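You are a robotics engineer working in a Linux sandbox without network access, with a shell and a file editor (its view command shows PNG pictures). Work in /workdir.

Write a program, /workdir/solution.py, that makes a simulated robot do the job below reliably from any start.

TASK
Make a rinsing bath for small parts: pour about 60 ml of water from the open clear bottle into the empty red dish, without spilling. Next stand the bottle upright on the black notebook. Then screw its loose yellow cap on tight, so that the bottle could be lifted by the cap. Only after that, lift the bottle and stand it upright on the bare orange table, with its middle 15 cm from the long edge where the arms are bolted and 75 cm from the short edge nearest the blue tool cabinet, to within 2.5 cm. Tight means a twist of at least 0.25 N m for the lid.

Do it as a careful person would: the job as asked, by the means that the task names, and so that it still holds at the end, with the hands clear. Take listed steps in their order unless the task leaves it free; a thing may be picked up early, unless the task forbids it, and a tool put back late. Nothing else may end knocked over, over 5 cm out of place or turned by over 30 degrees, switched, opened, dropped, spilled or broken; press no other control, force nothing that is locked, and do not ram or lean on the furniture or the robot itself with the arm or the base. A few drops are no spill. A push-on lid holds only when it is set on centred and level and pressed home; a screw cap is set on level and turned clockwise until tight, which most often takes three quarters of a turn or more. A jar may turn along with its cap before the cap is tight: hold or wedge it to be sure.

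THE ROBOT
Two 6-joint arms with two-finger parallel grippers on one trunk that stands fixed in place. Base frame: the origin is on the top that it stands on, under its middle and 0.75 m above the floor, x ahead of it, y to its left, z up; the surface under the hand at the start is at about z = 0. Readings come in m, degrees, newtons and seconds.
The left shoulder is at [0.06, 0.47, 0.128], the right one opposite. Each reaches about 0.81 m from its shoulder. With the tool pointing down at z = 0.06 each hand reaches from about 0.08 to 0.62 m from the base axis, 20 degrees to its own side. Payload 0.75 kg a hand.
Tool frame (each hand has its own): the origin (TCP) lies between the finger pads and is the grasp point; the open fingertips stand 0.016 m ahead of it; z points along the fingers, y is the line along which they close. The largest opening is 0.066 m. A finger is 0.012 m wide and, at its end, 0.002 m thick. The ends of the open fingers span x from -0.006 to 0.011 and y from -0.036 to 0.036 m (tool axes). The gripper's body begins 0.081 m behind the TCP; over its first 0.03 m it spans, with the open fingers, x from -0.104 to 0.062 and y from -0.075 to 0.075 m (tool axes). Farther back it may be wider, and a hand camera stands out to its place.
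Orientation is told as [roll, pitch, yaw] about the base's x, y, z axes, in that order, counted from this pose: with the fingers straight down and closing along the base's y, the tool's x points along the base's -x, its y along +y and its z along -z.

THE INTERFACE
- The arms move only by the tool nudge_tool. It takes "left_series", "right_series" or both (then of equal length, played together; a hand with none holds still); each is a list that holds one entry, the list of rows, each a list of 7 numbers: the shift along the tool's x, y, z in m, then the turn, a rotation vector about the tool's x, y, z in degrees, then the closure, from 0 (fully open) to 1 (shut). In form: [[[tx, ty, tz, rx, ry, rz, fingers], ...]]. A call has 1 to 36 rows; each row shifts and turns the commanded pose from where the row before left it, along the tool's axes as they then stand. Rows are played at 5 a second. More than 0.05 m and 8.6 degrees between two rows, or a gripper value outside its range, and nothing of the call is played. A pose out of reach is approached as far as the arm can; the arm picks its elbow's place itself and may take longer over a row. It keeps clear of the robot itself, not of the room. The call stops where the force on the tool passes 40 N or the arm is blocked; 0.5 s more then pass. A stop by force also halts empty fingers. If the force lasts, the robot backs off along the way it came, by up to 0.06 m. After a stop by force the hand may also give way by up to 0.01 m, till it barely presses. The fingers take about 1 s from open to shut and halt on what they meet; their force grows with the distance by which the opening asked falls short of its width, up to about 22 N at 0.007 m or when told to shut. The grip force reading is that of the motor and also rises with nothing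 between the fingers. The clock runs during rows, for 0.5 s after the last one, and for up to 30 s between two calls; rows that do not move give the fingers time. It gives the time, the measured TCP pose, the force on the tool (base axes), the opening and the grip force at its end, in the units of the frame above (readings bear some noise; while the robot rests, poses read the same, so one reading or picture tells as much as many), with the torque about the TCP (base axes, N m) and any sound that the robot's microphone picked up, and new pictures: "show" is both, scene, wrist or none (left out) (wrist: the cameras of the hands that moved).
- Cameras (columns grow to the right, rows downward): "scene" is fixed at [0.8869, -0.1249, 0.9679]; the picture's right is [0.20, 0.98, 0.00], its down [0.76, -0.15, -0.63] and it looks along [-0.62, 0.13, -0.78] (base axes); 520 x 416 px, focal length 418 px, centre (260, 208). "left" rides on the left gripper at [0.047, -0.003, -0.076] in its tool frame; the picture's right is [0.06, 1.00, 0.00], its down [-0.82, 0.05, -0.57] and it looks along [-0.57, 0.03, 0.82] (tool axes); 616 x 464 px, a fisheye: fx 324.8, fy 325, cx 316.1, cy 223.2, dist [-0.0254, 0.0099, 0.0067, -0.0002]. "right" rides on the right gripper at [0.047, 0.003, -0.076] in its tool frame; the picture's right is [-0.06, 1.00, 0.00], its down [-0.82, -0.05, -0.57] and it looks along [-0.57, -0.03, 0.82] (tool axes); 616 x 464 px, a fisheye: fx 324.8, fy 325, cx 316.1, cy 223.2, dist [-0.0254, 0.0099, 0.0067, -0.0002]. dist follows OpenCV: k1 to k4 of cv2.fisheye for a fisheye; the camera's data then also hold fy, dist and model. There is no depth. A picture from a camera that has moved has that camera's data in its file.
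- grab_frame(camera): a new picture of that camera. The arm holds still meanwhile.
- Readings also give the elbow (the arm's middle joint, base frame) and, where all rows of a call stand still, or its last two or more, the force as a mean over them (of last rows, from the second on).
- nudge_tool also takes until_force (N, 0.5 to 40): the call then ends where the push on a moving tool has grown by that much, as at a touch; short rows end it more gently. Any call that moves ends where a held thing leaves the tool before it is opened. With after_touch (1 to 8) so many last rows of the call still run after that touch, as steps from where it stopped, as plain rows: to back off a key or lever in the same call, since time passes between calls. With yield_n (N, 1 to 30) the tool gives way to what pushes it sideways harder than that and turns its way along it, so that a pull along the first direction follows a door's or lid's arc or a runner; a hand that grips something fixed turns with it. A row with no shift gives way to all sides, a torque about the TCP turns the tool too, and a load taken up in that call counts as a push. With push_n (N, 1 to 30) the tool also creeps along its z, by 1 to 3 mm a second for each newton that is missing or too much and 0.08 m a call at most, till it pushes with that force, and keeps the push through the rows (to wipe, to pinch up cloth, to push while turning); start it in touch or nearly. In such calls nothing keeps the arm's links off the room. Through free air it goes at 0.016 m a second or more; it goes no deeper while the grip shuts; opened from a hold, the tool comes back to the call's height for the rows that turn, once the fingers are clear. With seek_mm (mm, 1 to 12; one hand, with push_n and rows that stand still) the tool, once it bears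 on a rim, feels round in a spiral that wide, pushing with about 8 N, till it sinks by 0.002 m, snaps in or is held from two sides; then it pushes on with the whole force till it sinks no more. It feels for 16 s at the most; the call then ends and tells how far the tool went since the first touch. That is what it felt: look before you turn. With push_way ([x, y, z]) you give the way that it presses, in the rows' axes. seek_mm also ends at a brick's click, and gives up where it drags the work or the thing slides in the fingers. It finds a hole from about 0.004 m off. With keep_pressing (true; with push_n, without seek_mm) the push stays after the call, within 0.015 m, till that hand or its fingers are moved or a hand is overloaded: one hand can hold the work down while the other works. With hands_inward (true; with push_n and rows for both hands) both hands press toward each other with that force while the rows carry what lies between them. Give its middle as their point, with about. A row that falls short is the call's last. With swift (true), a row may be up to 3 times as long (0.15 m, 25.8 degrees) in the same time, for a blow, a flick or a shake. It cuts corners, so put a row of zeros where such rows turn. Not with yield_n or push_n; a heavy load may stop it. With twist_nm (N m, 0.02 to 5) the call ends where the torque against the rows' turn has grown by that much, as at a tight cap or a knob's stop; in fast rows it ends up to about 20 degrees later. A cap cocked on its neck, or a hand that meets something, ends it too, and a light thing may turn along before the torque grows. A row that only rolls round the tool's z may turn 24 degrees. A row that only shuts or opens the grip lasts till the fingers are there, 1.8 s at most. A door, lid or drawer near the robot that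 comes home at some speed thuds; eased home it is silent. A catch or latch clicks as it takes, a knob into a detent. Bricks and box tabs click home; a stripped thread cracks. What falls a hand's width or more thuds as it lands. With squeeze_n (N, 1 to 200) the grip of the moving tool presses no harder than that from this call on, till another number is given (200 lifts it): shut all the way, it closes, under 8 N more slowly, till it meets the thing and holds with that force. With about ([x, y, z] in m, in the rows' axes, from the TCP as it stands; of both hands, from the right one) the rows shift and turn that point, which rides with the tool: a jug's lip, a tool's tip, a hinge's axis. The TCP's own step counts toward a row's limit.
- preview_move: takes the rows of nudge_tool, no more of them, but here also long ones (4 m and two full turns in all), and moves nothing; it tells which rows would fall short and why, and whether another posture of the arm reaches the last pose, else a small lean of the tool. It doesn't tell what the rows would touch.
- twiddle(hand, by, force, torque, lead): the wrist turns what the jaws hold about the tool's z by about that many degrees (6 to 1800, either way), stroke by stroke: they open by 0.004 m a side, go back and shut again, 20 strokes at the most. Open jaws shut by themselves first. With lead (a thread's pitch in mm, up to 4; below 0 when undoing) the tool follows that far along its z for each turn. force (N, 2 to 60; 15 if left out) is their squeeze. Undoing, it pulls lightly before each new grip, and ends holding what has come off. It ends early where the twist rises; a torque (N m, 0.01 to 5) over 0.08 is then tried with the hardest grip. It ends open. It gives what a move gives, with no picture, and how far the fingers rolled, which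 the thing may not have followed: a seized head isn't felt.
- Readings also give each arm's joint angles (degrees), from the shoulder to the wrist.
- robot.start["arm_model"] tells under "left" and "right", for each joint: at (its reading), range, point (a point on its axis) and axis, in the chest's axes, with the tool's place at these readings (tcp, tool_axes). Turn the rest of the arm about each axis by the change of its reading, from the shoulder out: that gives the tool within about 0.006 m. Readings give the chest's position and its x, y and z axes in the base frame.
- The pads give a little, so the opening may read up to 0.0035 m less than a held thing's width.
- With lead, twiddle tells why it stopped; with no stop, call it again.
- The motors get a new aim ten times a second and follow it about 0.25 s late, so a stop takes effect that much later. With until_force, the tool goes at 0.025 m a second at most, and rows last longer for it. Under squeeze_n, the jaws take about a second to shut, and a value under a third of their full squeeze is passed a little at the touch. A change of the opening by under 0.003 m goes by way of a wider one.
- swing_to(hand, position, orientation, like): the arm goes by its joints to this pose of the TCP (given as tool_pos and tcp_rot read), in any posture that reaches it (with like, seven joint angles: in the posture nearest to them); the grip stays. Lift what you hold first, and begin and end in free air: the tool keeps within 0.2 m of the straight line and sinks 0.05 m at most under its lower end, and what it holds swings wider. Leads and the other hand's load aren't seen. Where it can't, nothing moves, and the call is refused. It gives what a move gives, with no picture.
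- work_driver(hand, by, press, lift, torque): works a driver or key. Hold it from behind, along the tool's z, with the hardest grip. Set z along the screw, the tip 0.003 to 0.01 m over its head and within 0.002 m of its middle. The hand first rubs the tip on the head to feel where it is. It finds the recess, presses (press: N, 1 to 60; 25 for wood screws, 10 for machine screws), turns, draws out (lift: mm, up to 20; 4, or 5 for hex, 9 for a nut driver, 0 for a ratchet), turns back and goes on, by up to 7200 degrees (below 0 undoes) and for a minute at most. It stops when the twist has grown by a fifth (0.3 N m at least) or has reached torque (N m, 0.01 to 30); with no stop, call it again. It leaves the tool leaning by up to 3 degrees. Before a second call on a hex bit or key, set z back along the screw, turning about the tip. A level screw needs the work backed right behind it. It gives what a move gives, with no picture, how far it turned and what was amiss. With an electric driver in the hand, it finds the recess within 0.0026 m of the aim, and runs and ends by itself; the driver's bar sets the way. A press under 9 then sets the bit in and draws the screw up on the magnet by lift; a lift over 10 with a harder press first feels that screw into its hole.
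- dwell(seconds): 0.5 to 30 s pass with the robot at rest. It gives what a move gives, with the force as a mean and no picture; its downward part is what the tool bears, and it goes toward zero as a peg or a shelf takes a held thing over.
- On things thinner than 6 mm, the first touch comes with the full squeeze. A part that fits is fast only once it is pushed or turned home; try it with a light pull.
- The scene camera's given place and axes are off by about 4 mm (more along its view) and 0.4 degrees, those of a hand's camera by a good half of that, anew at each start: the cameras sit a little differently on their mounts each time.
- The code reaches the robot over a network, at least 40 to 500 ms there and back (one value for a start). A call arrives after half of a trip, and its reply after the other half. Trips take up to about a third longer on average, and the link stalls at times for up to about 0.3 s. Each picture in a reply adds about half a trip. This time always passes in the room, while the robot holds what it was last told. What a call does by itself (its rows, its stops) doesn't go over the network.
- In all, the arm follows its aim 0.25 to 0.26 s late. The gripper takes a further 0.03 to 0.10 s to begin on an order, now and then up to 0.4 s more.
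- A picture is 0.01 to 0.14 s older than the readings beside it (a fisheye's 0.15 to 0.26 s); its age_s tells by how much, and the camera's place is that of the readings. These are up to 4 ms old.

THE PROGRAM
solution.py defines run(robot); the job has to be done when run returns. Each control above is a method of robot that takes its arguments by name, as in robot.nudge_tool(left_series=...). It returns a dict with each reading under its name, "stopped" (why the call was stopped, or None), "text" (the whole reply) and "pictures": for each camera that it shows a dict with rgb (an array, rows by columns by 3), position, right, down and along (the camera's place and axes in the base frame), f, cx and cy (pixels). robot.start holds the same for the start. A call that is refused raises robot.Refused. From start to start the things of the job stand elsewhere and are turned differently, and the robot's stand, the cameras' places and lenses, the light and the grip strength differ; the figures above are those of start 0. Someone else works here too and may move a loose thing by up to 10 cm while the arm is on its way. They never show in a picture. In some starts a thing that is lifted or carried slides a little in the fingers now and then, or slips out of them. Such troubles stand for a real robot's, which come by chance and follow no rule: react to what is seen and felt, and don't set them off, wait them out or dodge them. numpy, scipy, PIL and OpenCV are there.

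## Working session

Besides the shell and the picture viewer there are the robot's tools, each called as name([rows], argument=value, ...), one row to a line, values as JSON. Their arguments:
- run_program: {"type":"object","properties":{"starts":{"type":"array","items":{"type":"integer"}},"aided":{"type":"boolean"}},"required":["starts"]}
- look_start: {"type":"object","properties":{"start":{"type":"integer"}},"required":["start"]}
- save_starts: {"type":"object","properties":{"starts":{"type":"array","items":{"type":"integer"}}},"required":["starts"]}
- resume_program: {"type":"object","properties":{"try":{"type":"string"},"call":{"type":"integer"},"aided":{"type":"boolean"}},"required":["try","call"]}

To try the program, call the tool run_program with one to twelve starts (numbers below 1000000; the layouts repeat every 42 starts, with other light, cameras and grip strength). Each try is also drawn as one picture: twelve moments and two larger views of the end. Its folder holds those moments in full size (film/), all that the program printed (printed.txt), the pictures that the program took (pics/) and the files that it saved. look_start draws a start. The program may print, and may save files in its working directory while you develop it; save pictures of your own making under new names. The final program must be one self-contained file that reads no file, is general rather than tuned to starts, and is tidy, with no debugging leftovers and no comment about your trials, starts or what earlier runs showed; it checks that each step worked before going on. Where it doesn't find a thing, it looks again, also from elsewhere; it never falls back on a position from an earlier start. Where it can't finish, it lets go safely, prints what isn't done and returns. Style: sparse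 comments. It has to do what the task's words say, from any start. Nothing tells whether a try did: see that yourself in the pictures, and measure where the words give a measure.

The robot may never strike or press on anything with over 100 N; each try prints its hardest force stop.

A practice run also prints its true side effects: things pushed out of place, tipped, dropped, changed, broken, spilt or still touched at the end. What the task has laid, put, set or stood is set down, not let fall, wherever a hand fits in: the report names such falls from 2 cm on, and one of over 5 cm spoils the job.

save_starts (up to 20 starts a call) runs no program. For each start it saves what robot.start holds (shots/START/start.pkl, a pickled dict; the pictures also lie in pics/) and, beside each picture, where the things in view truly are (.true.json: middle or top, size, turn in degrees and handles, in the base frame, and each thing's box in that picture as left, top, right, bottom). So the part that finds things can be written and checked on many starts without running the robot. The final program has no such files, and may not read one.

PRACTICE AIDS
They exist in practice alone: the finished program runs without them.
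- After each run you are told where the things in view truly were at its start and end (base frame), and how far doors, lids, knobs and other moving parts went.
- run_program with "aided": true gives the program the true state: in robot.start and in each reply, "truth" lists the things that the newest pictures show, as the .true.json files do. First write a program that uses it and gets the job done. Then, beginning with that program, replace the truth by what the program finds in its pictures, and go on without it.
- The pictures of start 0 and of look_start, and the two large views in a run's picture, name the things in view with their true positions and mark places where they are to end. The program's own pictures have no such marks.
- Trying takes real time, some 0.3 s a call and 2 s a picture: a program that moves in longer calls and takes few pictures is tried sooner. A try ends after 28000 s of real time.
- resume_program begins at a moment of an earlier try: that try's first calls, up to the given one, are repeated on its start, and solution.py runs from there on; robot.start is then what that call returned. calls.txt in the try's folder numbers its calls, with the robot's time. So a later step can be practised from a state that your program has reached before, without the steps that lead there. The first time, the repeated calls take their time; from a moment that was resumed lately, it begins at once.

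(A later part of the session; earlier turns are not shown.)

```bash
cd /workdir; cat src/f_job.py
```

```text
# ---------------------------------------------------------------- the job

VOLUME = 60.0
FROM_LONG_EDGE, FROM_SHORT_EDGE = 0.15, 0.75
TIGHT = 0.25

# Places of the hand for looking: distance and bearing from the shoulder, height, pitch and roll.
LOOKOUTS = [(0.22, 15, 0.33, 103, 0), (0.2, 35, 0.29, 105, 0), (0.33, 25, 0.33, 90, -140), (0.28, 55, 0.35, 100, -60),
            (0.24, 75, 0.33, 100, 60), (0.22, 82, 0.35, 100, 0), (0.2, 100, 0.37, 100, 0)]
CORNER_LOOKOUTS = [(0.33, -95, 0.33, 100, 0), (0.34, -88, 0.28, 92, 0)]
SENTRY = np.array([0.2, -0.07, 0.3])  # where the left hand looks on from, above the bottle's height
LANE = 0.175  # lower down it comes in along this x, between the pole and the rover
TRAVEL_HEIGHT, CARRY_HEIGHT = 0.3, 0.095
GRIP_HEIGHT, GRIP_PITCH = 0.078, 20.0  # at the water's centre of mass, so that the bottle does not swing in the fingers
PRESS = 33.0
RIM_ABOVE_RING = 0.011


class Job:
    def __init__(self, robot):
        JOB.append(self)  #D
        self.arm, self.eye = Arm(robot, 'right'), Arm(robot, 'left')
        self.places, self.goal = {}, None
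        self.sentry, self.sighted, self.doubted = None, {}, {}
        self.held, self.taken_from = None, None
        self.hold, self.label, self.cap_in_hand = None, None, None
        self.fingertip, self.overshoot = FINGERTIP, np.zeros(3)
        self.capped = self.troubled = False

    # ---- looking

    def lookout(self, radius, heading, z, down, roll):
        arm = self.arm
        return np.minimum(arm.facing(arm.polar(radius, heading, z), down, roll), arm.range[:, 1] + arm.offset - 2)

    def overlook(self, point):
        arm = self.arm
        far = norm(flat(point - arm.shoulder))
        radius = np.clip(far, 0.2, 0.3)
        down = min(np.degrees(np.arctan2(0.33 - point[2], far - radius)) + 10, 105)
        return self.lookout(radius, bearing(point - arm.shoulder), 0.33, down, 0)

    def look_from(self, q):
        self.arm.follow(self.arm.arc(q))
        return self.arm.look()

    def locate(self, name):
        tag('locate ' + name)  #D
        find, middle, _ = THINGS[name]
        near = self.places.get(name, middle)[:3]
        for q in [self.overlook(near)] + [self.lookout(*place) for place in LOOKOUTS]:
            found = find(self.look_from(q), near, 0.2)
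            if found is not None and norm(found[:3] - near) > 0.03:
                found = find(self.look_from(self.overlook(found[:3])), found[:3], 0.03)
            if found is not None:
                self.places[name] = found
                return found
        raise Failed(f'the {name} is not to be seen')

    def pinpoint(self, fit, guess, rolls, by_size):
        """Place of a thing under the hand, from pictures at several rolls. Also trues up the camera's mount."""
        arm, rows, sides = self.arm, [[0, 0, 0, 0.1, 0]], [[0]]
        for angle in rolls:
            arm.follow(arm.roll(angle))
            arm.settle(2, 0.004)
            view = self.look()
            found = fit(view, guess)
            if found is None:
                raise Failed('a thing under the hand went out of sight')
            axes = np.linalg.svd((found - view.c)[None])[2] * [[by_size], [1], [1]]
            rows.append(np.c_[axes, -axes @ arm.R[:, :2]])
            sides.append(axes @ found)
        x, misfit = np.linalg.lstsq(np.vstack(rows), np.concatenate(sides), rcond=None)[:2]
        note('pinpoint', x, np.sqrt(misfit))  #D
        if misfit[0] > 0.002 ** 2 or abs(x[2] - guess[2]) > 0.015:
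            raise Failed('the pictures of a thing under the hand disagree')
        arm.mount = (arm.mount[0] + [x[3], x[4], 0], arm.mount[1])
        return x[:3]

    def look(self):
        arm = self.arm
        view = arm.look()
        if self.held == 'cap':
            view.hide(arm.p + (self.cap_in_hand + CAP * [1.04, 1.04, -1]) @ arm.R.T)
        return view

    def survey(self):
        tag('survey')  #D
        arm, shots = self.arm, []
        for place in CORNER_LOOKOUTS[:1] + LOOKOUTS:
            arm.follow(arm.arc(self.lookout(*place)))
            shots.append(arm.picture())
        self.places = calibrate(arm, shots[1:])
        long = self.table_edge(shots[-2], LOOKOUTS[:3:-1], arm.shoulder + [-0.17, 0.25, 0], 180)
        short = self.table_edge(shots[0], CORNER_LOOKOUTS[::-1], arm.shoulder + [0, -0.5, 0], -90)
        self.goal = np.linalg.solve([long[1], short[1], UP],
                                    [long[0] @ long[1] - FROM_LONG_EDGE, short[0] @ short[1] - FROM_SHORT_EDGE, 0])
        note('goal', self.goal)  #D

    def table_edge(self, shot, lookouts, near, facing):
        edge = find_table_edge(View(shot[0], *self.arm.camera(shot[1])), flat(near), facing)
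        for place in lookouts:
            edge = edge or find_table_edge(self.look_from(self.lookout(*place)), flat(near), facing)
        if edge is None:
            raise Failed('an edge of the table is not to be seen')
        return edge

    # ---- the left hand's camera, which sees what the carried bottle hides from the right one

    def move_eye(self, q):
        eye = self.eye
        if np.abs(eye.goal - q).max() > 0.1:
            folded = [np.r_[b[0], eye.home[1:]] for a, b in ((eye.goal, q), (q, eye.goal)) if abs(a[0] - eye.home[0]) < 20]
            eye.follow(eye.arc(*folded, q))

    def sight(self, *names):
        """Find things, and note how they look from the sentry's place, to tell later whether they have been moved."""
        for name in names:
            self.locate(name)
        tag('sight')  #D
        self.arm.follow(self.arm.arc(self.arm.home))
        ahead = np.mean([self.places[name][:3] for name in names], 0) - SENTRY
        down = np.degrees(np.arctan2(-ahead[2], norm(ahead[:2]))) + 11
        self.sentry = self.eye.solve(SENTRY, tool_axes(bearing(ahead), down), self.eye.home)
        self.move_eye(self.sentry)
        view, book = self.eye.look(), self.places['notebook']
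        self.sighted['notebook'] = find_book(view, book[:3], 0.048, [book[5]], 0.1, (0, 1, 2, 5))
        if 'dish' in names:
            self.sighted['dish'] = find_dish(view, self.places['dish'][:3], 0.06)
        note('sighted', {n: None if f is None else (f - self.places[n]).round(3) for n, f in self.sighted.items()})  #D
        self.move_eye(self.eye.home)

    def check_place(self, name, fit):
        before, place = self.sighted[name], self.places[name]
        # A thing that was in doubt once and has been found in the same place since needs no second look.
        if before is None or norm((self.doubted.get(name, np.inf) - place)[:2]) < 0.01:
            return
        # Only coming by the same way does the hand end in the same place.
        self.move_eye(self.eye.home)
        self.move_eye(self.sentry)
        now = fit(self.eye.look(), before)
        note('moved', name, None if now is None else (now - before).round(3))  #D
        if now is None or norm((now - before)[:2]) > 0.012:
            self.doubted[name] = place
            raise Failed(f'the {name} is not where it was seen')

    def watch(self, dish):
        eye = self.eye
        for down, distance in ((50, 0.22), (44, 0.24), (38, 0.26), (36, 0.28), (36, 0.31), (36, 0.35), (36, 0.4)):
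            heading = -np.degrees(np.arccos(np.clip((dish[0] - LANE) / distance, -0.8, 0.8)))
            R = tool_axes(heading, down)
            q = eye.solve(dish - way(heading) * distance + UP * 0.58 * distance - R @ eye.mount[0], R, eye.home)
            if eye.margin(q) > 4:
                break
        self.move_eye(q)

    def gauge(self, near):
        """The dish's middle as the left hand sees it, and the water in it."""
        view = self.eye.look()
        rim = find_dish(view, near, 0.06, 0.03)
        if rim is None:
            raise Failed('the dish is not to be seen from the left hand')
        return rim[:3], water_in(view, rim)

    # ---- the bottle

    def swing(self, p, R, swing=3.0):
        """Carry the bottle to a pose, keeping it away from the arm's own shoulder."""
        arm = self.arm
        p0, R0 = arm.aim
        middle = (p0 + p) / 2
        out = flat(middle - arm.shoulder)
        if norm(p - p0) > 0.1 and norm(out) < 0.22:
            middle += out * (0.22 / norm(out) - 1)
        arm.follow(arm.line([(middle, R0 @ turn(turn_of(R0.T @ R) / 2)), (p, R)], 0.015, swing))

    def see_hold(self):
        """Look how the bottle sits in the fingers. False if it has slid too far to be tilted."""
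        arm = self.arm
        if arm.width < 0.045:
            raise Failed('the bottle has slipped out of the fingers')
        self.hold = self.label.hold(arm.look(), arm.p, arm.R) or (SHOULDER_HEIGHT, 0.0, self.hold[2])
        height, depth, pitch = self.hold
        return height < GRIP_HEIGHT + 0.018 and depth < 0.01 and abs(pitch - GRIP_PITCH) < 18

    def upright(self, foot):
        """The tool's pose with the held bottle upright on a point."""
        height, depth, pitch = self.hold
        heading = bearing(self.arm.pose(self.arm.sideways(foot + UP * height, pitch))[1][:, 2])
        return foot + UP * height - way(heading) * depth, tool_axes(heading, pitch)

    def find_bottle(self):
        """Middle of the bottle's foot."""
        name = 'cap' if self.capped else 'bottle'
        foot = self.locate(name) - UP * RING_HEIGHT
        if foot[2] > BOOK_TOP / 2 and not self.on_notebook(foot, 0):
            self.places[name][2] = RING_HEIGHT + 0.004
            foot = self.locate(name) - UP * RING_HEIGHT
        return foot

    def take_bottle(self):
        arm, foot = self.arm, self.find_bottle()
        tag('take bottle')  #D
        find = find_cap_side if self.capped else find_ring_side
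        grasp = arm.sideways(foot + UP * GRIP_HEIGHT, GRIP_PITCH)
        R = arm.pose(grasp)[1]
        heading = bearing(R[:, 2])
        arm.follow(arm.arc(arm.solve(foot - way(heading) * 0.1 + UP * 0.29, tool_axes(heading, 30), grasp)))
        for back in (0.08, 0.0):
            arm.go(foot - way(heading) * back + UP * (RING_HEIGHT + 0.006 * self.capped - R[2] @ arm.mount[0]), R, 0.015)
            arm.settle()
            neck = find(arm.look(), foot + UP * RING_HEIGHT)
            if neck is None:
                raise Failed('the bottle is not where it was seen')
            foot = foot + flat(neck - foot)
        arm.go(foot + UP * 0.15, step=0.008)
        arm.settle()
        arm.go(foot + UP * GRIP_HEIGHT, step=0.006)
        arm.settle(1, 0.003)
        arm.grip(1)
        if not 0.055 < arm.width < 0.0645:
            raise Failed('the fingers did not close on the bottle')
        self.held, self.taken_from, self.hold = 'bottle', foot, (GRIP_HEIGHT, 0.0, GRIP_PITCH)
        self.label = Label(arm.look(), arm.p, arm.R, self.hold)
        for lift, step in ((0.03, 0.005), (CARRY_HEIGHT, 0.01)):
            arm.go(foot + UP * (self.hold[0] + lift), step=step)
            if not self.see_hold() or self.hold[0] > GRIP_HEIGHT + 0.012:
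                raise Failed('the bottle has slid in the fingers')

    def raise_bottle(self):
        arm = self.arm
        heading = bearing(arm.aim[1][:, 1]) - 90
        self.swing(flat(arm.aim[0]) + UP * (self.hold[0] + CARRY_HEIGHT), tool_axes(heading, self.hold[2]))
        self.see_hold()

    def bring_bottle(self, foot):
        self.swing(*self.upright(flat(foot) + UP * CARRY_HEIGHT))
        self.see_hold()
        self.arm.go(*self.upright(foot + UP * 0.04), step=0.01, swing=3)
        self.arm.settle()

    def stand_bottle(self, foot):
        arm = self.arm
        self.see_hold()
        arm.go(*self.upright(foot + UP * 0.02), step=0.006, swing=2)
        if not arm.touch_down(0.1):
            raise Failed('the bottle met nothing to stand on')
        arm.go(arm.aim[0] + UP * 0.004)
        self.places['cap' if self.capped else 'bottle'] = foot + UP * RING_HEIGHT
        self.let_go()

    def let_go(self):
        """Open the hand, and take it up and away from what stands between or under its fingers."""
        arm = self.arm
        if arm.closure:
            arm.grip(0)
        self.held = None
        p, R = arm.aim
        if R[2, 2] > -0.95 and p[2] < RING_HEIGHT:
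            heading = bearing(R[:, 2])
            arm.go(p - R[:, 2] * 0.06, step=0.008)
            arm.go(flat(p) - way(heading) * 0.09 + UP * TRAVEL_HEIGHT, tool_axes(heading, 35))
        elif p[2] < 0.15:
            arm.go(p + UP * 0.03, step=0.008)
            arm.follow(arm.arc(arm.facing(flat(p) + UP * 0.17), arm.facing(flat(p) + UP * TRAVEL_HEIGHT)))
        elif p[2] < TRAVEL_HEIGHT - 0.02:
            arm.go(flat(p) + UP * (TRAVEL_HEIGHT - 0.015), step=0.01)

    # ---- pouring

    def tilt(self, *tilts, swing=3.0):
        """Tilt the bottle with its mouth over the dish and its foot clear of the table."""
        dish, (height, depth, pitch) = self.places['dish'][:3], self.hold
        heading = bearing(dish - self.arm.shoulder) + 75
        spot = flat(dish) - way(heading) * (BOTTLE_HEIGHT - height + 0.015)
        for tilt in tilts:
            z = 0.098 + depth + height * max(np.cos(np.radians(tilt)) - 0.2, 0) * 1.25
            self.swing(spot + UP * z, tool_axes(heading, pitch + tilt), swing)

    def pour(self):
        arm = self.arm
        self.sight('notebook', 'dish')
        self.take_bottle()
        tag('pour')  #D
        self.tilt(15, 45)
        self.check_place('dish', fit_dish)
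        self.tilt(66)
        arm.settle()
        self.watch(self.places['dish'][:3])
        first, volume = self.gauge(self.places['dish'][:3])
        tilt, before = 78.0, self.hold
        while volume < VOLUME - 4:
            if not self.see_hold():
                raise Failed('the bottle has slid in the fingers')
            if tilt > 105:
                raise Failed('no water comes')
            if np.all(np.abs(np.subtract(self.hold, before)) < [0.005, 0.005, 5]):
                self.hold = before
            else:
                tilt, before = min(tilt, 78.0), self.hold
            self.tilt(tilt, swing=2)
            arm.wait(float(np.clip((VOLUME - volume) / 8, 0.5, 3)))
            note('TILT', tilt)  #D
            self.tilt(tilt - 7, swing=2)
            arm.wait(4)
            earlier, (middle, volume) = volume, self.gauge(first)
            note('VOLUME', round(volume, 1))  #D
            if norm(middle - first) > 0.015:
                raise Failed('the dish has moved')
            # The same dip again would give half as much as the last, and each degree more some 14 ml.
            tilt += np.clip((0.85 * (VOLUME - volume) - 0.5 * (volume - earlier)) / 14, 0.1, 1.5)
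        self.volume = volume  #D
        self.raise_bottle()

    # ---- the notebook

    def spot_on_notebook(self):
        """A point well inside its cover, as far from the rover and as easy to reach as may be."""
        book = self.places['notebook']
        spots = placed(book, grid([0, 0, 0], [0.008, 0.028, 0], 0.004))
        crowded = np.maximum(spots[:, 1] - self.goal[1] + 0.07, 0)
        far = np.maximum(norm((spots - self.arm.shoulder)[:, :2]) - 0.42, 0)
        return spots[np.argmin(crowded + far + 0.3 * norm(spots - book[:3]))]

    def on_notebook(self, foot, margin):
        book = self.places['notebook']
        note('on book', (foot - book[:3]) @ Rz(book[5]))  #D
        return np.all(np.abs((foot - book[:3]) @ Rz(book[5]))[:2] < BOOK_HALF - margin)

    def stands_on_notebook(self, margin):
        self.locate('notebook')
        return self.on_notebook(self.find_bottle(), margin)

    def stand_on_notebook(self):
        if not self.held:
            self.sight('notebook')
            self.take_bottle()
        tag('notebook')  #D
        self.move_eye(self.eye.home)
        self.bring_bottle(self.spot_on_notebook())
        self.check_place('notebook', fit_book)
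        self.stand_bottle(self.spot_on_notebook())
        self.move_eye(self.eye.home)
        if not self.stands_on_notebook(0.025):
            raise Failed('the bottle is not well on the notebook')

    # ---- the cap

    def take_cap(self):
        arm = self.arm
        cap = self.locate('cap')
        tag('take cap')  #D
        arm.follow(arm.arc(arm.facing(cap + UP * 0.25), arm.facing(cap + UP * 0.15), arm.facing(cap + UP * 0.07)))
        arm.settle(1, 0.004)
        cap = find_cap(arm.look(), cap, 0.03)
        if cap is None:
            raise Failed('the cap is not where it was seen')
        cap = self.pinpoint(fit_cap, cap, (70, -70, 0), 0.3)
        arm.descend(cap + UP * (FINGERTIP + 0.011))
        cap = self.centre_on_cap(cap)
        arm.grip(0.38)
        if not arm.touch_down(0.025, 0.001):
            raise Failed('the fingers did not meet the table')
        self.fingertip = arm.p[2] - cap[2]
        note('TIP', self.fingertip)  #D
        arm.descend(cap + UP * (self.fingertip + 0.006))
        cap = self.centre_on_cap(cap)
        arm.creep_to(cap[2] + self.fingertip + 0.0016)
        arm.grip(1)
        if not 0.027 < arm.width < 0.034:
            raise Failed('the fingers did not close on the cap')
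        self.held, self.taken_from, self.cap_in_hand = 'cap', cap, (cap - arm.p) @ arm.R
        self.see_cap()
        arm.go(arm.aim[0] + UP * 0.03, step=0.008)
        if self.see_cap() > 0.002 or abs(self.cap_in_hand[0]) > 0.004:
            raise Failed('the cap has slid in the fingers')
        arm.follow(arm.arc(arm.facing(cap + UP * 0.17), arm.facing(flat(cap) + UP * TRAVEL_HEIGHT)))

    def centre_on_cap(self, cap):
        arm = self.arm
        for _ in range(3):
            cap = fit_cap(arm.look(), cap)
            if cap is None:
                raise Failed('the cap is not where it was seen')
            note('cap in hand', (cap - arm.p) @ arm.R)  #D
            if norm(flat(cap - arm.p)) < 0.001:
                break
            arm.steer(cap)
        return cap

    def held_cap(self):
        return self.arm.p + self.arm.R @ self.cap_in_hand

    def see_cap(self, on_neck=False):
        """Look how the cap sits in the fingers. Gives how far it has slid since the last look."""
        arm, before = self.arm, self.held_cap()
        if arm.width < 0.027:
            raise Failed('the cap has slipped out of the fingers')
        seen = fit_cap_top(arm.look(), before, [2]) if on_neck else fit_cap(arm.look(), before, reach=14)
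        note('SEE CAP', None if seen is None else np.round((seen - arm.p) @ arm.R * 1000, 1))  #D
        if seen is None:
            raise Failed('the cap is not to be seen in the fingers')
        self.cap_in_hand = (seen - arm.p) @ arm.R
        return norm(seen - before)

    def put_cap_on(self):
        arm, ring = self.arm, self.places['bottle']
        tag('seat cap')  #D
        arm.follow(arm.arc(arm.facing(ring + UP * 0.09, roll=80)))
        arm.settle(1, 0.004)
        slid = self.see_cap()
        for attempt in range(4):
            ring = find_ring(self.look(), ring, 0.03)
            if ring is None:
                raise Failed('the bottle is not where it was seen')
            arm.go(ring + UP * (0.045 + self.cap_in_hand[2]), step=0.01)
            ring = self.places['bottle'] = self.pinpoint(fit_ring, ring, (80, -40, -160), 0)
            tag('on neck')  #D
            if max(slid, self.see_cap()) > 0.0015 or attempt:
                self.level_cap(ring)
            if self.seat_cap(ring) and self.run_cap_down():
                return
            arm.go(flat(arm.aim[0]) + UP * (ring[2] + 0.08), step=0.008)
            self.see_cap()
        raise Failed('the cap does not go on')

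    def level_cap(self, ring):
        """Press the cap on the neck's rim, off its middle, which sets it level in the fingers."""
        arm = self.arm
        note('LEVEL')  #D
        arm.descend(ring + UP * (RIM_ABOVE_RING + 0.007) + arm.R @ ([0, 0.006, 0] - self.cap_in_hand))
        if arm.touch_down(0.015, 0.0015):
            arm.press(15)
        arm.look()  #D
        arm.trim[:] = 0
        arm.go(ring + UP * (0.045 + self.cap_in_hand[2]), step=0.008)
        self.see_cap()

    def seat_cap(self, ring):
        arm = self.arm
        arm.descend(ring + UP * (RIM_ABOVE_RING + 0.005) - arm.R @ self.cap_in_hand)
        seen = fit_ring(self.look(), ring, (0, 1), 5)
        ring = ring if seen is None else seen
        arm.steer(ring - arm.R @ self.cap_in_hand)
        return self.feel_for_neck(ring) and arm.touch_down(0.012, 0.0015)

    def feel_for_neck(self, ring):
        """Lower the cap lightly, rolling it to and fro so that it can slide on the rim, until it drops over the neck."""
        arm, tries = self.arm, 0
        give = (arm.levers()[:, 2] ** 2 / STIFFNESS).sum()
        for i in range(40):
            miss = ring - self.held_cap()
            note('FEEL', tries, np.round(-miss * 1000, 1), round((arm.p - arm.aim[0])[2] / give, 1))  #D
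            if -miss[2] < RIM_ABOVE_RING - 0.003:
                return True
            bearing_down = (arm.p - arm.aim[0])[2] > 5 * give
            tries += bearing_down
            arm.coax(miss + way(tries // 4 * 137) * min(tries // 4, 3) * 0.0005)
            goal = arm.solve(arm.aim[0] - UP * 0.001 * (not bearing_down), arm.aim[1])
            arm.follow([np.r_[goal[:5], -160 + 4 * (-1) ** i]])
        return False

    def run_cap_down(self):
        """Turn the seated cap by most of a turn. False, with the cap turned back, if the thread did not draw it down."""
        arm = self.arm
        tag('screw')  #D
        arm.press(14)
        self.see_cap(on_neck=True)
        seated = self.places['cap'] = self.held_cap()
        self.held, self.capped = None, True
        for angle in (-60, 45, 150):
            arm.follow(arm.roll(angle, 5))
            arm.press(14)
        self.see_cap(on_neck=True)
        self.places['cap'] = self.held_cap()
        note('HEIGHT', np.round((self.places['cap'] - self.places['bottle']) * 1000, 1), round((seated - self.held_cap())[2] * 1000, 1), arm.twist)  #D
        if (seated - self.held_cap())[2] < 0.0012:
            arm.follow(arm.roll(-172, 5))
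            self.held, self.capped = 'cap', False
        arm.lean(-arm.load)
        if self.capped:
            arm.grip(0)
        return self.capped

    def centre_over_cap(self, roll):
        arm, cap = self.arm, self.places['cap']
        arm.trim[:] = 0
        arm.go(flat(arm.aim[0]) + UP * max(arm.aim[0][2], cap[2] + 0.065), step=0.008)
        arm.follow(arm.arc(arm.facing(cap + UP * 0.065, roll=roll), swing=8))
        for half in (0.027, 0.003, 0.003):
            cap = find_cap(arm.look(), cap, half)
            if cap is None:
                raise Failed('the cap is not to be seen on the bottle')
            self.places['cap'] = cap
            if half > 0.01:
                arm.descend(cap + UP * (CAP_HEIGHT + self.fingertip + 0.008))
            elif norm(flat(cap - arm.p)) < 0.001:
                break
            arm.steer(cap)

    def twist_home(self, roll):
        """Turn the cap with the fingertips pressed on its top, which also holds the bottle on the notebook. Gives the twist."""
        arm, twists = self.arm, []
        self.centre_over_cap(roll)
        arm.grip(0.64)
        note('DOWN')  #D
        if not arm.touch_down(0.022):
            raise Failed('the fingers did not meet the cap')
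        arm.look()  #D
        trim = arm.trim.copy()
        for angle in (12, 7, 7, 7):
            if not (arm.press(PRESS) and arm.play(arm.roll(arm.goal[5] + angle, 3))):
                break
            twists.append(arm.twist)
        else:
            arm.trim = trim
        note('TWIST', roll, twists, (arm.reply['stopped'] or '')[:60])  #D
        arm.look()  #D
        note('UP')  #D
        arm.go(arm.aim[0] + UP * 0.02, step=0.004)
        arm.grip(0)
        return max(np.convolve(twists + [0], [0.5, 0.5]))

    def tighten(self):
        tag('tighten')  #D
        for roll, margin in zip((-18, 20, -55, -18, 60, -100), np.linspace(0.07, 0.04, 6)):
            twist = self.twist_home(roll)
            self.twist = (roll, twist)  #D
            if twist > TIGHT + margin:
                self.places['cap'][2] = BOOK_TOP + RING_HEIGHT
                return
        raise Failed('the cap is not tight')

    def close(self):
        if self.troubled and not self.stands_on_notebook(0.012):
            self.stand_on_notebook()
        if not self.capped:
            self.take_cap()
            self.put_cap_on()
        self.tighten()

    def carry(self):
        self.take_bottle()
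        tag('carry')  #D
        self.bring_bottle(self.goal - self.overshoot)
        self.stand_bottle(self.goal - self.overshoot)
        miss = flat(self.find_bottle() - self.goal)
        note('END', miss, self.goal)  #D
        if norm(miss) > 0.011:
            self.overshoot += miss * min(0.7, 0.012 / norm(miss))
            raise Failed('the bottle is not at its place')

    # ---- after a mishap

    def recover(self):
        """Put back what the hand still holds, and take both hands clear."""
        tag('recover')  #D
        arm, self.troubled = self.arm, True
        if self.held:
            arm.grip(1)
        if self.held == 'bottle' and arm.width > 0.045:
            if norm(flat(arm.aim[0] - self.taken_from)) > 0.02:
                self.raise_bottle()
                self.move_eye(self.eye.home)
                self.bring_bottle(self.taken_from)
            self.stand_bottle(self.taken_from)
        elif self.held == 'cap' and arm.width > 0.02:
            cap = self.places['cap'] = self.taken_from
            if norm(flat(arm.aim[0] - cap)) > 0.02:
                arm.go(flat(arm.aim[0]) + UP * TRAVEL_HEIGHT, step=0.01)
                arm.follow(arm.arc(*(arm.facing(cap + UP * z) for z in (TRAVEL_HEIGHT, 0.17))))
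            arm.follow(arm.arc(arm.facing(cap + UP * (self.cap_in_hand[2] + 0.015)), step=0.01))
            arm.touch_down(0.04, 0.001)
        self.let_go()
        self.move_eye(self.eye.home)


def run(robot):
    job = Job(robot)
    steps = [('look over the table', job.survey),
             ('pour the water into the dish', job.pour),
             ('stand the bottle on the notebook', job.stand_on_notebook),
             ('screw the cap on tight', job.close),
             ('stand the bottle at its place on the table', job.carry)]
    troubles = []
    while steps and len(troubles) < 4:  #D
    #R while steps and len(troubles) < 5:
        try:
            steps[0][1]()
            steps, troubles = steps[1:], []
        except (Failed, robot.Refused) as trouble:
            troubles.append(trouble)
            print('*', TAG[0], trouble); note('FAILED', trouble); job.arm.look()  #D
            try:
                job.recover()
            except (Failed, robot.Refused) as trouble:
                troubles.append(trouble)
                print('**', TAG[0], trouble); note('FAILED', trouble)  #D
    if steps:
        print(f"Not done: {'; '.join(what for what, _ in steps)} ({troubles[-1]}).")
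    else:
        job.arm.play(job.arm.arc(job.arm.home))
        print('ok', round(job.volume), job.twist[0], round(job.twist[1], 3))  #D
```

```bash
cd /workdir; cat src/c_view.py src/d_find.py src/e_calib.py
```

```text
# ---------------------------------------------------------------- pictures

OPEN_FINGERS = np.array([[(0, 232), (218, 140), (228, 200), (160, 464), (0, 464)],
                         [(616, 222), (400, 134), (394, 196), (462, 464), (616, 464)]])
HALF_SHUT_FINGERS = np.array([[(0, 255), (255, 148), (264, 195), (235, 464), (0, 464)],
                              [(616, 245), (365, 143), (358, 192), (388, 464), (616, 464)]])


class View:
    """A hand camera's picture, with the camera's place c and axes R."""

    def __init__(self, picture, c, R, width=OPEN):
        self.img = picture['rgb'].astype(np.float32)
        self.c, self.R = c, R
        self.f = np.array([picture['f'], picture['fy']])
        self.middle = np.array([picture['cx'], picture['cy']])
        self.dist = np.r_[picture['dist'][::-1], 1.0]
        self.clear = np.zeros(self.img.shape[:2], np.float32)
        self.clear[3:-3, 3:-3] = 1
        cv2.fillPoly(self.clear, np.int32(HALF_SHUT_FINGERS + (OPEN_FINGERS - HALF_SHUT_FINGERS) * (2 * width / OPEN - 1)), 0)

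    def hide(self, points):
        """Leave out what lies behind a convex thing."""
        cv2.fillConvexPoly(self.clear, cv2.convexHull(np.int32(self.project(points))), 0)
        return self

    def project(self, points):
        X = (points - self.c) @ self.R
        r = np.hypot(X[..., 0], X[..., 1]) + 1e-12
        t = np.arctan2(r, X[..., 2])
        return X[..., :2] * (t * np.polyval(self.dist, np.minimum(t * t, 2)) / r)[..., None] * self.f + self.middle

    def scale(self, point):
        """Pixels per metre at a point."""
        return self.f[0] / norm(point - self.c)

    def red(self):
        r, g, b = cv2.split(self.img + 6)
        return np.minimum(r - g, r - 2 * g + b) / (r + g + b)

    def yellow(self):
        r, g, b = cv2.split(self.img + 8)
        return np.clip((np.minimum(g, 1.1 * r) * 2 - r - b) / (r + g + b), -0.05, 1)

    def gold(self):
        r, g, b = cv2.split(self.img)
        return np.minimum(r, 1.3 * g) - b

    def grey(self):
        r, _, b = cv2.split(blur(self.img, 1) + 5)
        return -np.abs(np.log(b / r) + 0.05)


def sample(img, uv):
    points = np.float32(uv).reshape(-1, 2)
    padded = np.vstack([points, np.zeros((-len(points) % 1000, 2), np.float32)]).reshape(-1, 1000, 2)
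    values = cv2.remap(img, padded, None, cv2.INTER_LINEAR, borderMode=cv2.BORDER_REPLICATE)
    return values.reshape(-1, *img.shape[2:])[:len(points)].reshape(uv.shape[:-1] + img.shape[2:])


def blur(img, sigma):
    return cv2.GaussianBlur(img, (0, 0), sigma)


def silhouette(view, centre, points, n=72):
    """Points along the outline of a convex thing, as offsets from its centre."""
    rays = centre + points - view.c
    axes = np.linalg.svd((centre - view.c)[None])[2]
    plane = rays @ axes[1:].T / (rays @ axes[0])[:, None]
    hull = cv2.convexHull(np.float32(plane * 1000), returnPoints=False)[:, 0]
    hull = np.r_[hull, hull[0]]
    length = np.r_[0, np.cumsum(norm(np.diff(plane[hull], axis=0)))]
    at = (np.arange(n) + 0.5) / n * length[-1]
    return np.stack([np.interp(at, length, points[hull, k]) for k in range(3)], 1)


def outward(uv):
    normal = (np.roll(uv, -1, 0) - np.roll(uv, 1, 0))[:, ::-1] * [1, -1]
    normal /= norm(normal)[:, None] + 1e-9
    return normal * np.sign(((uv - uv.mean(0)) * normal).sum())


def summit(t, score):
    """Place and height of each row's highest peak."""
    i = np.clip(np.argmax(score, 1), 1, len(t) - 2)
    a, b, c = (score[np.arange(len(score)), i + k] for k in (-1, 0, 1))
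    shift = np.clip(0.5 * (a - c) / np.minimum(a - 2 * b + c, -1e-9), -1, 1)
    return t[i] + (t[1] - t[0]) * shift, b * ((b >= a) & (b >= c))


def trace(view, feature, uv, reach, ridge):
    """Where a feature falls off (or peaks) across a closed curve of the picture."""
    normal = outward(uv)
    t = np.arange(-reach, reach + 0.1, 0.5)
    lines = uv[:, None] + t[:, None] * normal[:, None]
    along = (normal[:, ::-1] * [1, -1])[:, None]
    profile = sum(sample(feature, lines + k * along) for k in (-1, 0, 1)) / 3
    score = gaussian_filter1d(profile, 1.6, axis=1, order=0 if ridge else 1, mode='nearest')
    shift, strength = summit(t, score if ridge else -2 * score)
    return uv + shift[:, None] * normal, normal, strength, sample(view.clear, lines).min(1) > 0.5


def placed(pose, points):
    return pose[:3] + points @ turn(pose[3:]).T


def fit_curve(view, feature, curve, pose, free, reach, least, ridge=False, use=None):
    """Refine the free parts of a pose so that a curve lies on the picture's edges.

    Gives the pose, the share of the curve in sight, and the share of that which fits."""
    pose, free = np.array(pose, float), list(free)
    for reach in (reach, (reach + 3) / 2, 3.5, 3):
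        points = curve(pose) if callable(curve) else curve
        found, normal, strength, seen = trace(view, feature, view.project(placed(pose, points)), reach, ridge)
        if use is not None:
            seen &= use(placed(pose, points))
        good = seen & (strength > least)
        if good.sum() < 12:
            return pose, seen.mean(), 0.0

        def miss(x):
            trial = pose.copy()
            trial[free] = x
            return ((view.project(placed(trial, points)) - found) * normal).sum(1)[good]

        pose[free] = robust_fit(miss, pose[free], reach / 5)
    return pose, seen.mean(), (np.abs(miss(pose[free])) < 1.2).sum() / seen.sum()


def search(view, feature, centres, inside, outside=None):
    """The centre at which a feature is highest on some points, against others round them."""
    def mean(points):
        uv = view.project(centres[:, None] + points)
        clear = sample(view.clear, uv)
        return (sample(feature, uv) * clear).sum(1) / (clear.sum(1) + 1e-6), clear.mean(1)

    score, clear = mean(inside)
    if outside is not None:
        around, clear_around = mean(outside)
        score, clear = score - around, np.minimum(clear, clear_around + 0.1)
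    score = np.where(clear > 0.55, score * np.minimum(clear + 0.2, 1), -1)
    best = np.argmax(score)
    return centres[best], score[best]


# ---------------------------------------------------------------- finding things

DISH_RADIUS, DISH_TOP = 0.064, 0.041
CAP_RADIUS, CAP_HEIGHT = 0.0157, 0.013
RING_RADIUS, BAR_LENGTH, RING_HEIGHT, BOTTLE_HEIGHT = 0.015, 0.0312, 0.2035, 0.213
LABEL_MIDDLE, LABEL_HALF, SHOULDER_HEIGHT = 0.09, 0.03, 0.135
BOOK_HALF, BOOK_TOP, BOOK_THICK = np.array([0.0525, 0.074]), 0.019, 0.011
CAP = np.vstack([circle(r, z) for r, z in ((0.0157, 0), (0.0157, 0.0113), (0.0152, 0.0125), (0.014, 0.013))])


def fit_dish(view, *poses, reach=12):
    """The dish's rim, refined from the best of some guesses."""
    redness = view.img[..., 0] - view.img[..., 1]
    pose, seen, fits = max((fit_curve(view, redness, circle(DISH_RADIUS), pose, range(5), reach, 3) for pose in poses),
                           key=lambda fit: fit[2])
    note('    dish', pose, round(seen, 2), round(fits, 2))  #D
    return pose if seen > 0.55 and fits > 0.7 else None


def find_dish(view, near, half, rise=0.0):
    """Pose of the dish's rim."""
    centres = grid(near, [half, half, rise], 0.006)
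    inside = np.vstack([circle(0.055, n=16), circle(0.03, n=6)])
    centre, score = search(view, blur(np.clip(view.red(), 0, 0.3), 2), centres, inside, circle(0.078, 0.004, 16))
    note('    dish search', centre, round(score, 2))  #D
    if score < 0.1:
        return None
    redness = blur(view.img[..., 0] - view.img[..., 1], 1.5)
    inside, outside = circle(DISH_RADIUS - 0.003, n=24), circle(DISH_RADIUS + 0.004, n=24)
    guesses = [search(view, redness, grid(view.c + (centre - view.c) * far, [0.03, 0.03, 0], 0.003), inside, outside)[0]
               for far in (1.0, 1.05, 1.1, 1.15, 0.95)]
    return fit_dish(view, *(np.r_[guess, 0, 0, 0] for guess in guesses), reach=8)


def water_in(view, rim):
    """Millilitres in the dish, from where the water's edge stands on its far wall."""
    angles = np.radians(bearing(rim[:3] - view.c) + np.linspace(-50, 50, 101))[:, None]
    z = np.arange(-0.0308, -0.008, 0.0002)
    radius = 0.0625 + 0.26 * z
    wall = np.stack([radius * np.cos(angles), radius * np.sin(angles), z + 0 * angles], -1)
    rise = gaussian_filter1d(np.median(sample(view.red(), view.project(placed(rim, wall))), 0), 4, order=1)
    level, strength = summit(z, rise[None])
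    note('    water', np.round(level * 1000, 2), np.round(strength * 1000, 2))  #D
    return (level[0] + 0.0311) * 1e4 if strength[0] > 0.0037 else 0.0


def cap_outline(view):
    return lambda pose: silhouette(view, pose[:3], CAP)


def fit_cap(view, centre, free=range(3), reach=8):
    # Off the table, the ceiling hides the inner edge between the cap's top and its paler wall.
    yellow = np.minimum(view.yellow(), 0.1 if centre[2] > RING_HEIGHT else 1)
    pose, seen, fits = fit_curve(view, yellow, cap_outline(view), np.r_[centre, 0, 0, 0], free, reach, 0.006)
    note('    cap', pose[:3], round(seen, 2), round(fits, 2))  #D
    return pose[:3] if seen > 0.6 and fits > 0.6 else None


def fit_cap_top(view, centre, free=(0, 1)):
    """The cap on the bottle, by the upper part of its outline."""
    pose, seen, fits = fit_curve(view, view.yellow(), cap_outline(view), np.r_[centre, 0, 0, 0], free, 10, 0.006,
                                 use=lambda points: points[:, 2] > centre[2] + 0.006)
    note('    cap top', pose[:3], round(seen, 2), round(fits, 2))  #D
    return pose[:3] if seen > 0.25 and fits > 0.45 else None


def find_cap(view, near, half):
    """Middle of the cap's underside, on the table or on the bottle."""
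    inside = np.vstack([circle(0.012, 0.011, 10), circle(0.005, 0.011, 3)])
    yellow, (r, g, b) = view.yellow(), cv2.split(view.img)
    table = np.median(np.r_[0.04, yellow[(r > 1.15 * g) & (g > 1.3 * b) & (r < 1.6 * g) & (view.clear > 0)]])
    centre, score = search(view, blur(np.clip(yellow - table, 0, 0.1), 1), grid(near, [half, half, 0], 0.003), inside,
                           circle(0.026, 0.007, 12))
    note('    cap search', centre, round(score, 2))  #D
    if score < 0.04:
        return None
    return fit_cap_top(view, centre) if near[2] > 0.1 else fit_cap(view, centre, (0, 1))


def find_cap_side(view, near):
    """Middle of the cap's underside from about its own height."""
    middle = UP * CAP_HEIGHT / 2
    outline = silhouette(view, near, CAP, 24) - middle
    centres = near + grid([0, 0, 0], [0.012, 0.024, 0.014], 0.002) @ Rz(bearing(near - view.c)).T
    centre, score = search(view, view.gold(), centres, middle + 0.85 * outline, middle + 1.2 * outline)
    note('    cap side', (centre - near) @ Rz(bearing(near - view.c)), round(score, 2))  #D
    pose, _, fits = fit_curve(view, view.gold(), cap_outline(view), np.r_[centre, 0, 0, 0], range(3), 5, 3)
    note('    cap side fit', (pose[:3] - near) @ Rz(bearing(near - view.c)), round(fits, 2))  #D
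    return pose[:3] if score > 15 and fits > 0.5 else None


def ring_band(view, centre):
    """How much yellower each pixel is than its surroundings, for bands as thin as the ring."""
    size = 2 * int(0.004 * view.scale(centre) + 1.5) + 1
    return cv2.morphologyEx(blur(view.yellow(), max(0.8, size / 12)), cv2.MORPH_TOPHAT,
                            cv2.getStructuringElement(cv2.MORPH_ELLIPSE, (size, size)))


def near_side(view, centre, points):
    """Which points of the ring are not behind the neck."""
    return (points - centre) @ (view.c - centre) > -0.3 * RING_RADIUS * norm(view.c - centre)


def fit_ring(view, centre, free=range(3), reach=8):
    pose, seen, fits = fit_curve(view, ring_band(view, centre), circle(RING_RADIUS), np.r_[centre, 0, 0, 0], free,
                                 reach, 0.025, True, lambda points: near_side(view, centre, points))
    note('    ring', pose[:3], round(seen, 2), round(fits, 2))  #D
    return pose[:3] if seen > 0.2 and fits > 0.6 else None


def find_ring(view, near, half, rise=0.0, free=(0, 1)):
    """Middle of the yellow ring on the bottle's neck."""
    band = np.minimum(ring_band(view, near), 0.1)
    centre, score = search(view, band, grid(near, [half, half, rise], 0.002), circle(RING_RADIUS, n=20),
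                           circle(RING_RADIUS + 0.006, n=12))
    note('    ring search', centre, round(score, 3))  #D
    return fit_ring(view, centre, free, 5) if score > 0.025 else None


def find_ring_side(view, near):
    """Middle of the ring from about its own height, where it shows as a bar."""
    side, step = way(bearing(near - view.c) + 90), 0.00025
    across, up = np.arange(-0.04, 0.04, step), np.arange(-0.018, 0.018, step)
    gold = sample(view.gold(), view.project(near + across[:, None] * side + up[:, None, None] * UP))
    bar = cv2.morphologyEx(blur(gold, 2), cv2.MORPH_TOPHAT, np.ones((41, 1)))
    row, column = np.unravel_index(np.argmax(cv2.blur(bar, (110, 9))), bar.shape)
    slope = gaussian_filter1d(bar[max(row - 6, 0):row + 7].mean(0), 3, order=1)
    ends, strength = summit(across, np.array([slope * (across < across[column] - 0.008),
                                              -slope * (across > across[column] + 0.008)]))
    found = view.c + (near + ends.mean() * side + up[row] * UP - view.c) * BAR_LENGTH / (ends[1] - ends[0])
    note('    bar', found, (found - near) @ Rz(bearing(near - view.c)) * 1000, strength.round(1))  #D
    return found if strength.min() > 2 and norm(found - near) < 0.025 else None


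class Label:
    """Follows the print on a held bottle's label, to tell how the bottle sits in the fingers.

    A hold is the grip's height on the bottle, how far the bottle's axis is ahead of it, and the tool's pitch to it."""
    HEIGHTS, ANGLES = np.arange(-0.085, 0.065, 0.0005), np.radians(np.arange(118, 243, 2))

    def __init__(self, view, p, R, hold):
        rows = np.flatnonzero(np.abs(self.HEIGHTS + hold[0] - LABEL_MIDDLE) < LABEL_HALF)
        self.print = self.unroll(view, p, R, *hold[1:])[rows, 6:-6]
        self.foot = hold[0] + self.HEIGHTS[rows[0]]

    def unroll(self, view, p, R, depth, pitch):
        x, y, z = np.broadcast_arrays(0.031 * np.cos(self.ANGLES) + depth, 0.031 * np.sin(self.ANGLES), self.HEIGHTS[:, None])
        uv = view.project(p + np.stack([x, y, z], -1) @ tool_axes(0, pitch) @ R.T)
        strip = np.log(sample(view.img, uv)[..., 0] + 10)
        return np.float32(np.tanh((blur(strip, 1.2) - blur(strip, 4)) / 0.15) * (uv[..., 1] > 2))

    def hold(self, view, p, R):
        def match(depth, pitch):
            likeness = cv2.matchTemplate(self.unroll(view, p, R, depth, pitch), self.print, cv2.TM_CCORR).max(1)
            return likeness.max() / (self.print ** 2).sum(), self.foot - self.HEIGHTS[np.argmax(likeness)], depth, pitch

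        best = 0, 0, 0.0, 35.0
        for depth_step, pitch_step, n in ((0.003, 5.0, 7), (0.001, 1.0, 5)):
            best = max(match(best[2] + i * depth_step, best[3] + j * pitch_step)
                       for i in range(-4, 5) for j in range(-n, n + 1))
        note('    hold', round(best[0], 2), 'height', round(best[1] * 1000, 1), 'depth', round(best[2] * 1000, 1), 'pitch', best[3])  #D
        return best[1:] if best[0] > 0.4 else None


def rectangle(half, z=0.0, n=6):
    corners = np.array([(1, 1), (-1, 1), (-1, -1), (1, -1), (1, 1)]) * half
    at = np.arange(4 * n) / n
    return np.stack([np.interp(at, range(5), corners[:, 0]), np.interp(at, range(5), corners[:, 1]), 0 * at + z], 1)


def fit_book(view, pose, free=(0, 1, 5)):
    box = np.vstack([rectangle(BOOK_HALF, z, 1) for z in (0, -BOOK_THICK)])

    def outline(pose):
        R = turn(pose[3:])
        return silhouette(view, pose[:3], box @ R.T) @ R

    pose, seen, fits = fit_curve(view, view.grey(), outline, pose, free, 12, 0.03)
    note('    book', pose, round(seen, 2), round(fits, 2))  #D
    return pose if seen > 0.5 and fits > 0.4 else None


def find_book(view, near, half, turns=range(0, 180, 12), least=0.2, free=(0, 1, 5)):
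    """Pose of the notebook's cover."""
    grey = blur(np.clip(view.grey(), -0.5, -0.2), 2)
    inside = np.vstack([rectangle(BOOK_HALF - 0.01, n=4), rectangle(BOOK_HALF / 2, n=1)])
    outside, centres = rectangle(BOOK_HALF + 0.018, n=4), grid(near, [half, half, 0], 0.008)
    (centre, score), yaw = max(((search(view, grey, centres, inside @ Rz(a).T, outside @ Rz(a).T), a) for a in turns),
                               key=lambda found: found[0][1])
    note('    book search', centre, yaw, round(score, 2))  #D
    return fit_book(view, np.r_[centre, 0, 0, yaw], free) if score > least else None


def find_table_edge(view, near, facing):
    """A point on the edge that faces a bearing, and its normal. The top is yellower than the floor."""
    r, g, b = cv2.split(blur(view.img, 1) + 4)
    orange = cv2.erode(np.float32((r > 1.1 * g) & (g > 1.25 * b) & (g > 0.5 * np.median(g)) & (view.clear > 0)),
                       np.ones((9, 9)))
    across, along, lines = np.arange(-0.13, 0.13, 0.001), np.arange(-0.12, 0.12, 0.003), []
    for a in facing + np.arange(-6, 6.1, 0.5):
        uv = view.project(near + along[:, None, None] * way(a + 90) + across[:, None] * way(a))
        fall = -gaussian_filter1d(sample(np.log(g / r), uv), 2.5, axis=1, order=1, mode='nearest')
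        score = (np.clip(fall, -0.02, 0.02) * sample(orange, uv)).mean(0)
        lines.append((score.max(), near + way(a) * across[np.argmax(score)], way(a)))
    score, point, normal = max(lines, key=lambda line: line[0])
    note('    edge', round(score, 4), point, round(bearing(normal), 1))  #D
    return (point, normal) if score > 0.003 else None

# ---------------------------------------------------------------- survey

# Each thing's finder, with the middle and half width of the part of the table that is searched for it.
THINGS = {
    'dish': (find_dish, np.array([0.27, -0.35, DISH_TOP]), 0.24),
    'cap': (find_cap, np.array([0.12, -0.28, 0.0]), 0.2),
    'notebook': (find_book, np.array([0.4, -0.32, BOOK_TOP]), 0.22),
    'bottle': (find_ring, np.array([0.08, -0.18, RING_HEIGHT]), 0.2),
}
JOINT_DOUBT = np.array([0.7, 0.7, 4, 4, 4])


def calibrate(arm, shots):
    """Find the joint offsets and camera mount with which all pictures agree. Gives the things' places."""
    places = {}
    for _ in range(2):
        sightings = []
        for picture, q in shots:
            view = View(picture, *arm.camera(q))
            for name, (find, middle, half) in THINGS.items():
                found = find(view, places[name], 0.12) if name in places else find(view, middle, half)
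                if found is not None:
                    sightings.append((name, q, found[:3], (found[:3] - view.c) @ view.R))
        names = sorted({s[0] for s in sightings})
        if len(sightings) < 5:
            raise Failed('too little of the table is to be seen')

        def misfit(x):
            arm.offset, arm.lift = np.r_[0, x[:5] * JOINT_DOUBT], x[5] * 0.003
            arm.mount = (arm.read_mount[0] + x[6:9] * 0.0015, arm.read_mount[1] @ turn(x[9:12] * 0.2))
            places.update({name: np.r_[xy / 100, THINGS[name][1][2]] for name, xy in zip(names, x[12:].reshape(-1, 2))})
            errors = []
            for name, q, _, measured in sightings:
                c, R = arm.camera(q)
                expected = (places[name] - c) @ R
                error = (expected / norm(expected) - measured / norm(measured)) / 0.004
                error = np.r_[error, (name == 'dish') * (norm(expected) / norm(measured) - 1) / 0.006]
                errors.append(error / (1 + error @ error / 9) ** 0.4)
            return np.concatenate([x[:12]] + errors)

        guess = [np.median([s[2][:2] for s in sightings if s[0] == name], 0) * 100 for name in names]
        r = misfit(least_squares(misfit, np.concatenate([np.zeros(12)] + guess), max_nfev=40).x)  #D
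        #R misfit(least_squares(misfit, np.concatenate([np.zeros(12)] + guess), max_nfev=40).x)
        note('calib', arm.offset.round(2), round(arm.lift, 4), r[6:12].round(1), [(s[0][0], round(float(e), 1)) for s, e in zip(sightings, norm(r[12:].reshape(-1, 4)))], places)  #D
    arm.read(arm.reply)
    arm.goal = arm.sent - arm.trim + arm.offset
    return places
```

```bash
cd /workdir; cat dev/g.py dev/tw2.py dev/tw.py dev/resume.py dev/x20.py dev/ed.py; ls runs | tail -20
```

```text
"""g.py run [from-tag] : compact story"""
import sys,re
on=len(sys.argv)<3
for l in open(f'runs/{sys.argv[1]}/notes.txt'):
    if not on and l.startswith('== '+sys.argv[2]): on=True
    if not on or l.startswith(('  . ','    ','FEEL','DOWN','UP','TILT','calib','on book','cap in hand')) and 'stopped' not in l: continue
    if l.startswith('  pic'):
        if '-p' not in sys.argv: continue
        l=re.sub(r"0\.(?=\d)|[(),']|\.0\b|right|bottle",'',l)
    if 'stopped' in l and l.startswith('  . '): l='STOP '+l[l.index('stopped'):]
    print(re.sub(r' +',' ',l.rstrip())[:120])
import sys,re,numpy as np
sys.path.insert(0,'dev'); from tw import parse
K=np.array([100,200,400,30,60,10.4])
def row(r): return f"p {' '.join('%.1f'%(x*1000) for x in r['p'])} q {' '.join('%.1f'%x for x in r['q'])} tau {' '.join('%.2f'%x for x in np.radians(r['lag'])*K)} F {' '.join('%.0f'%x for x in r['F'])} Tz {r['Tz']} {r['x'][:20]}"
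if __name__=='__main__':
  d=sys.argv[1]; a,b=map(int,sys.argv[2].split(',')); on=False; n=-1
  for l in open(f'runs/{d}/notes.txt'):
    if l.startswith('DOWN'): n+=1; on=a<=n<b
    if l.startswith('UP') and on: print(); on=False
    if on and l.startswith('  . '): print(row(parse(l)))
import sys,re
def parse(l):
    m=re.search(r" t (\S+) p \[(.*?)\] e \[(.*?)\] \[(.*?)\] q \[(.*?)\] F \[(.*?)\] Tz (\S+) S \[(.*?)\] lag \[(.*?)\] w (\S+) (\S+) ?(.*)",l)
    f=lambda s:[float(x) for x in s.replace(',',' ').split()]
    return dict(t=float(m[1]),p=f(m[2]),e=f(m[3]),er=f(m[4]),q=f(m[5]),F=f(m[6]),Tz=float(m[7]),S=f(m[8]),lag=f(m[9]),w=float(m[10]),g=float(m[11]),x=m[12])
def fmt(d): return f"p {' '.join('%.1f'%(x*1000) for x in d['p'])} q6 {d['q'][5]:.0f} F {' '.join('%.0f'%x for x in d['F'])} S {' '.join('%.0f'%x for x in d['S'])} Tz {d['Tz']:.2f} lag {d['lag'][5]*0.1815:.2f} {'STOP' if 'stopped' in d['x'] else ''}"
if __name__=='__main__':
  for d in sys.argv[1:]:
    print('-----',d); on=False; last=''; prev=''
    for l in open(f'runs/{d}/notes.txt'):
        if l.startswith('== '): on=l.split()[1] in ('tighten',)
        if not on: continue
        if l.startswith('  . '):
            r=parse(l); 
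            if l.startswith('  . w'): last=prev+f" | {' '.join('%.0f'%x for x in r['F'])} {r['Tz']:.2f} {r['lag'][5]*0.1815:.2f}"
            else: last=prev=fmt(r)
            if 'stopped' in r['x']: print('   ',last)
        elif l.startswith('  pic'):
            m=re.findall(r"\('(?:bottle|lid)', \[(.*?)\], (\S+), (\S+)\)",l)
            if len(m)==2 and show: print('   ',last,'| b',m[0][0][:13].replace('0.','').replace(',',''),m[0][1][:-2],m[0][2],'rel',round((float(m[1][1])-float(m[0][1])+180)%360-180))
        if l.startswith('DOWN'): show=True; print('   ',last,'idle')
        elif l.startswith(('UP','==')): show=False
        elif l.startswith(('TWIST','FAILED')): print(l.rstrip())
"""resume.py try tag nth body.py : builds solution.py that restores the job's state and runs body's go(job)"""
import sys,pickle,base64,subprocess,zlib
sys.path.insert(0,'dev')
from lab import load
d,tag,n,body=sys.argv[1:5]
S=[s for s in load(f'runs/{d}/state.pkl') if s[0]==tag][int(n)]
calls=[l.split() for l in open(f'runs/{d}/calls.txt')]
call=max(int(c[0]) for c in calls if c[3]!='grab_frame' and float(c[1])<=S[1]+0.051)
blob=base64.b64encode(zlib.compress(pickle.dumps(S))).decode()
open('dev/_r.py','w').write(open(body).read()+f'''

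def run(robot):
    import base64,zlib
    _,_,state,arms,label=pickle.loads(zlib.decompress(base64.b64decode("{blob}")))
    job=Job(robot)
    for k,v in state.items(): setattr(job,k,v)
    for a,s in zip((job.arm,job.eye),arms): vars(a).update(s); a.read(robot.start)
    if label: job.label=Label.__new__(Label); vars(job.label).update(label)
    try: go(job)
    except Failed as e: print('FAILED',e); note('FAILED',e); job.arm.look()
''')
subprocess.run(['python','dev/build.py','dev/_r.py']); print('try',d,'call',call,'t',S[1])
def go(job):
    arm = job.arm; arm.resync()
    ring = job.places['bottle']
    job.put_cap_on()
    job.tighten()
    print(job.twist)
def sub(f,a,b):
    f='/workdir/'+f; s=open(f).read(); assert s.count(a)>=1,(f,a); open(f,'w').write(s.replace(a,b,1))
def cut(f,a,b,new):
    """replace from the start of a up to (not including) b"""
    f='/workdir/'+f; s=open(f).read(); i=s.index(a); j=s.index(b,i+len(a)); open(f,'w').write(s[:i]+new+s[j:])
027_start5
027_start7
028_start13
029_start13
030_start0
030_start13
030_start3
030_start6
031_start3
032_start0
033_start10
033_start11
033_start12
033_start3
033_start8
033_start9
034_start9
035_start9
036_start12
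tmp
```

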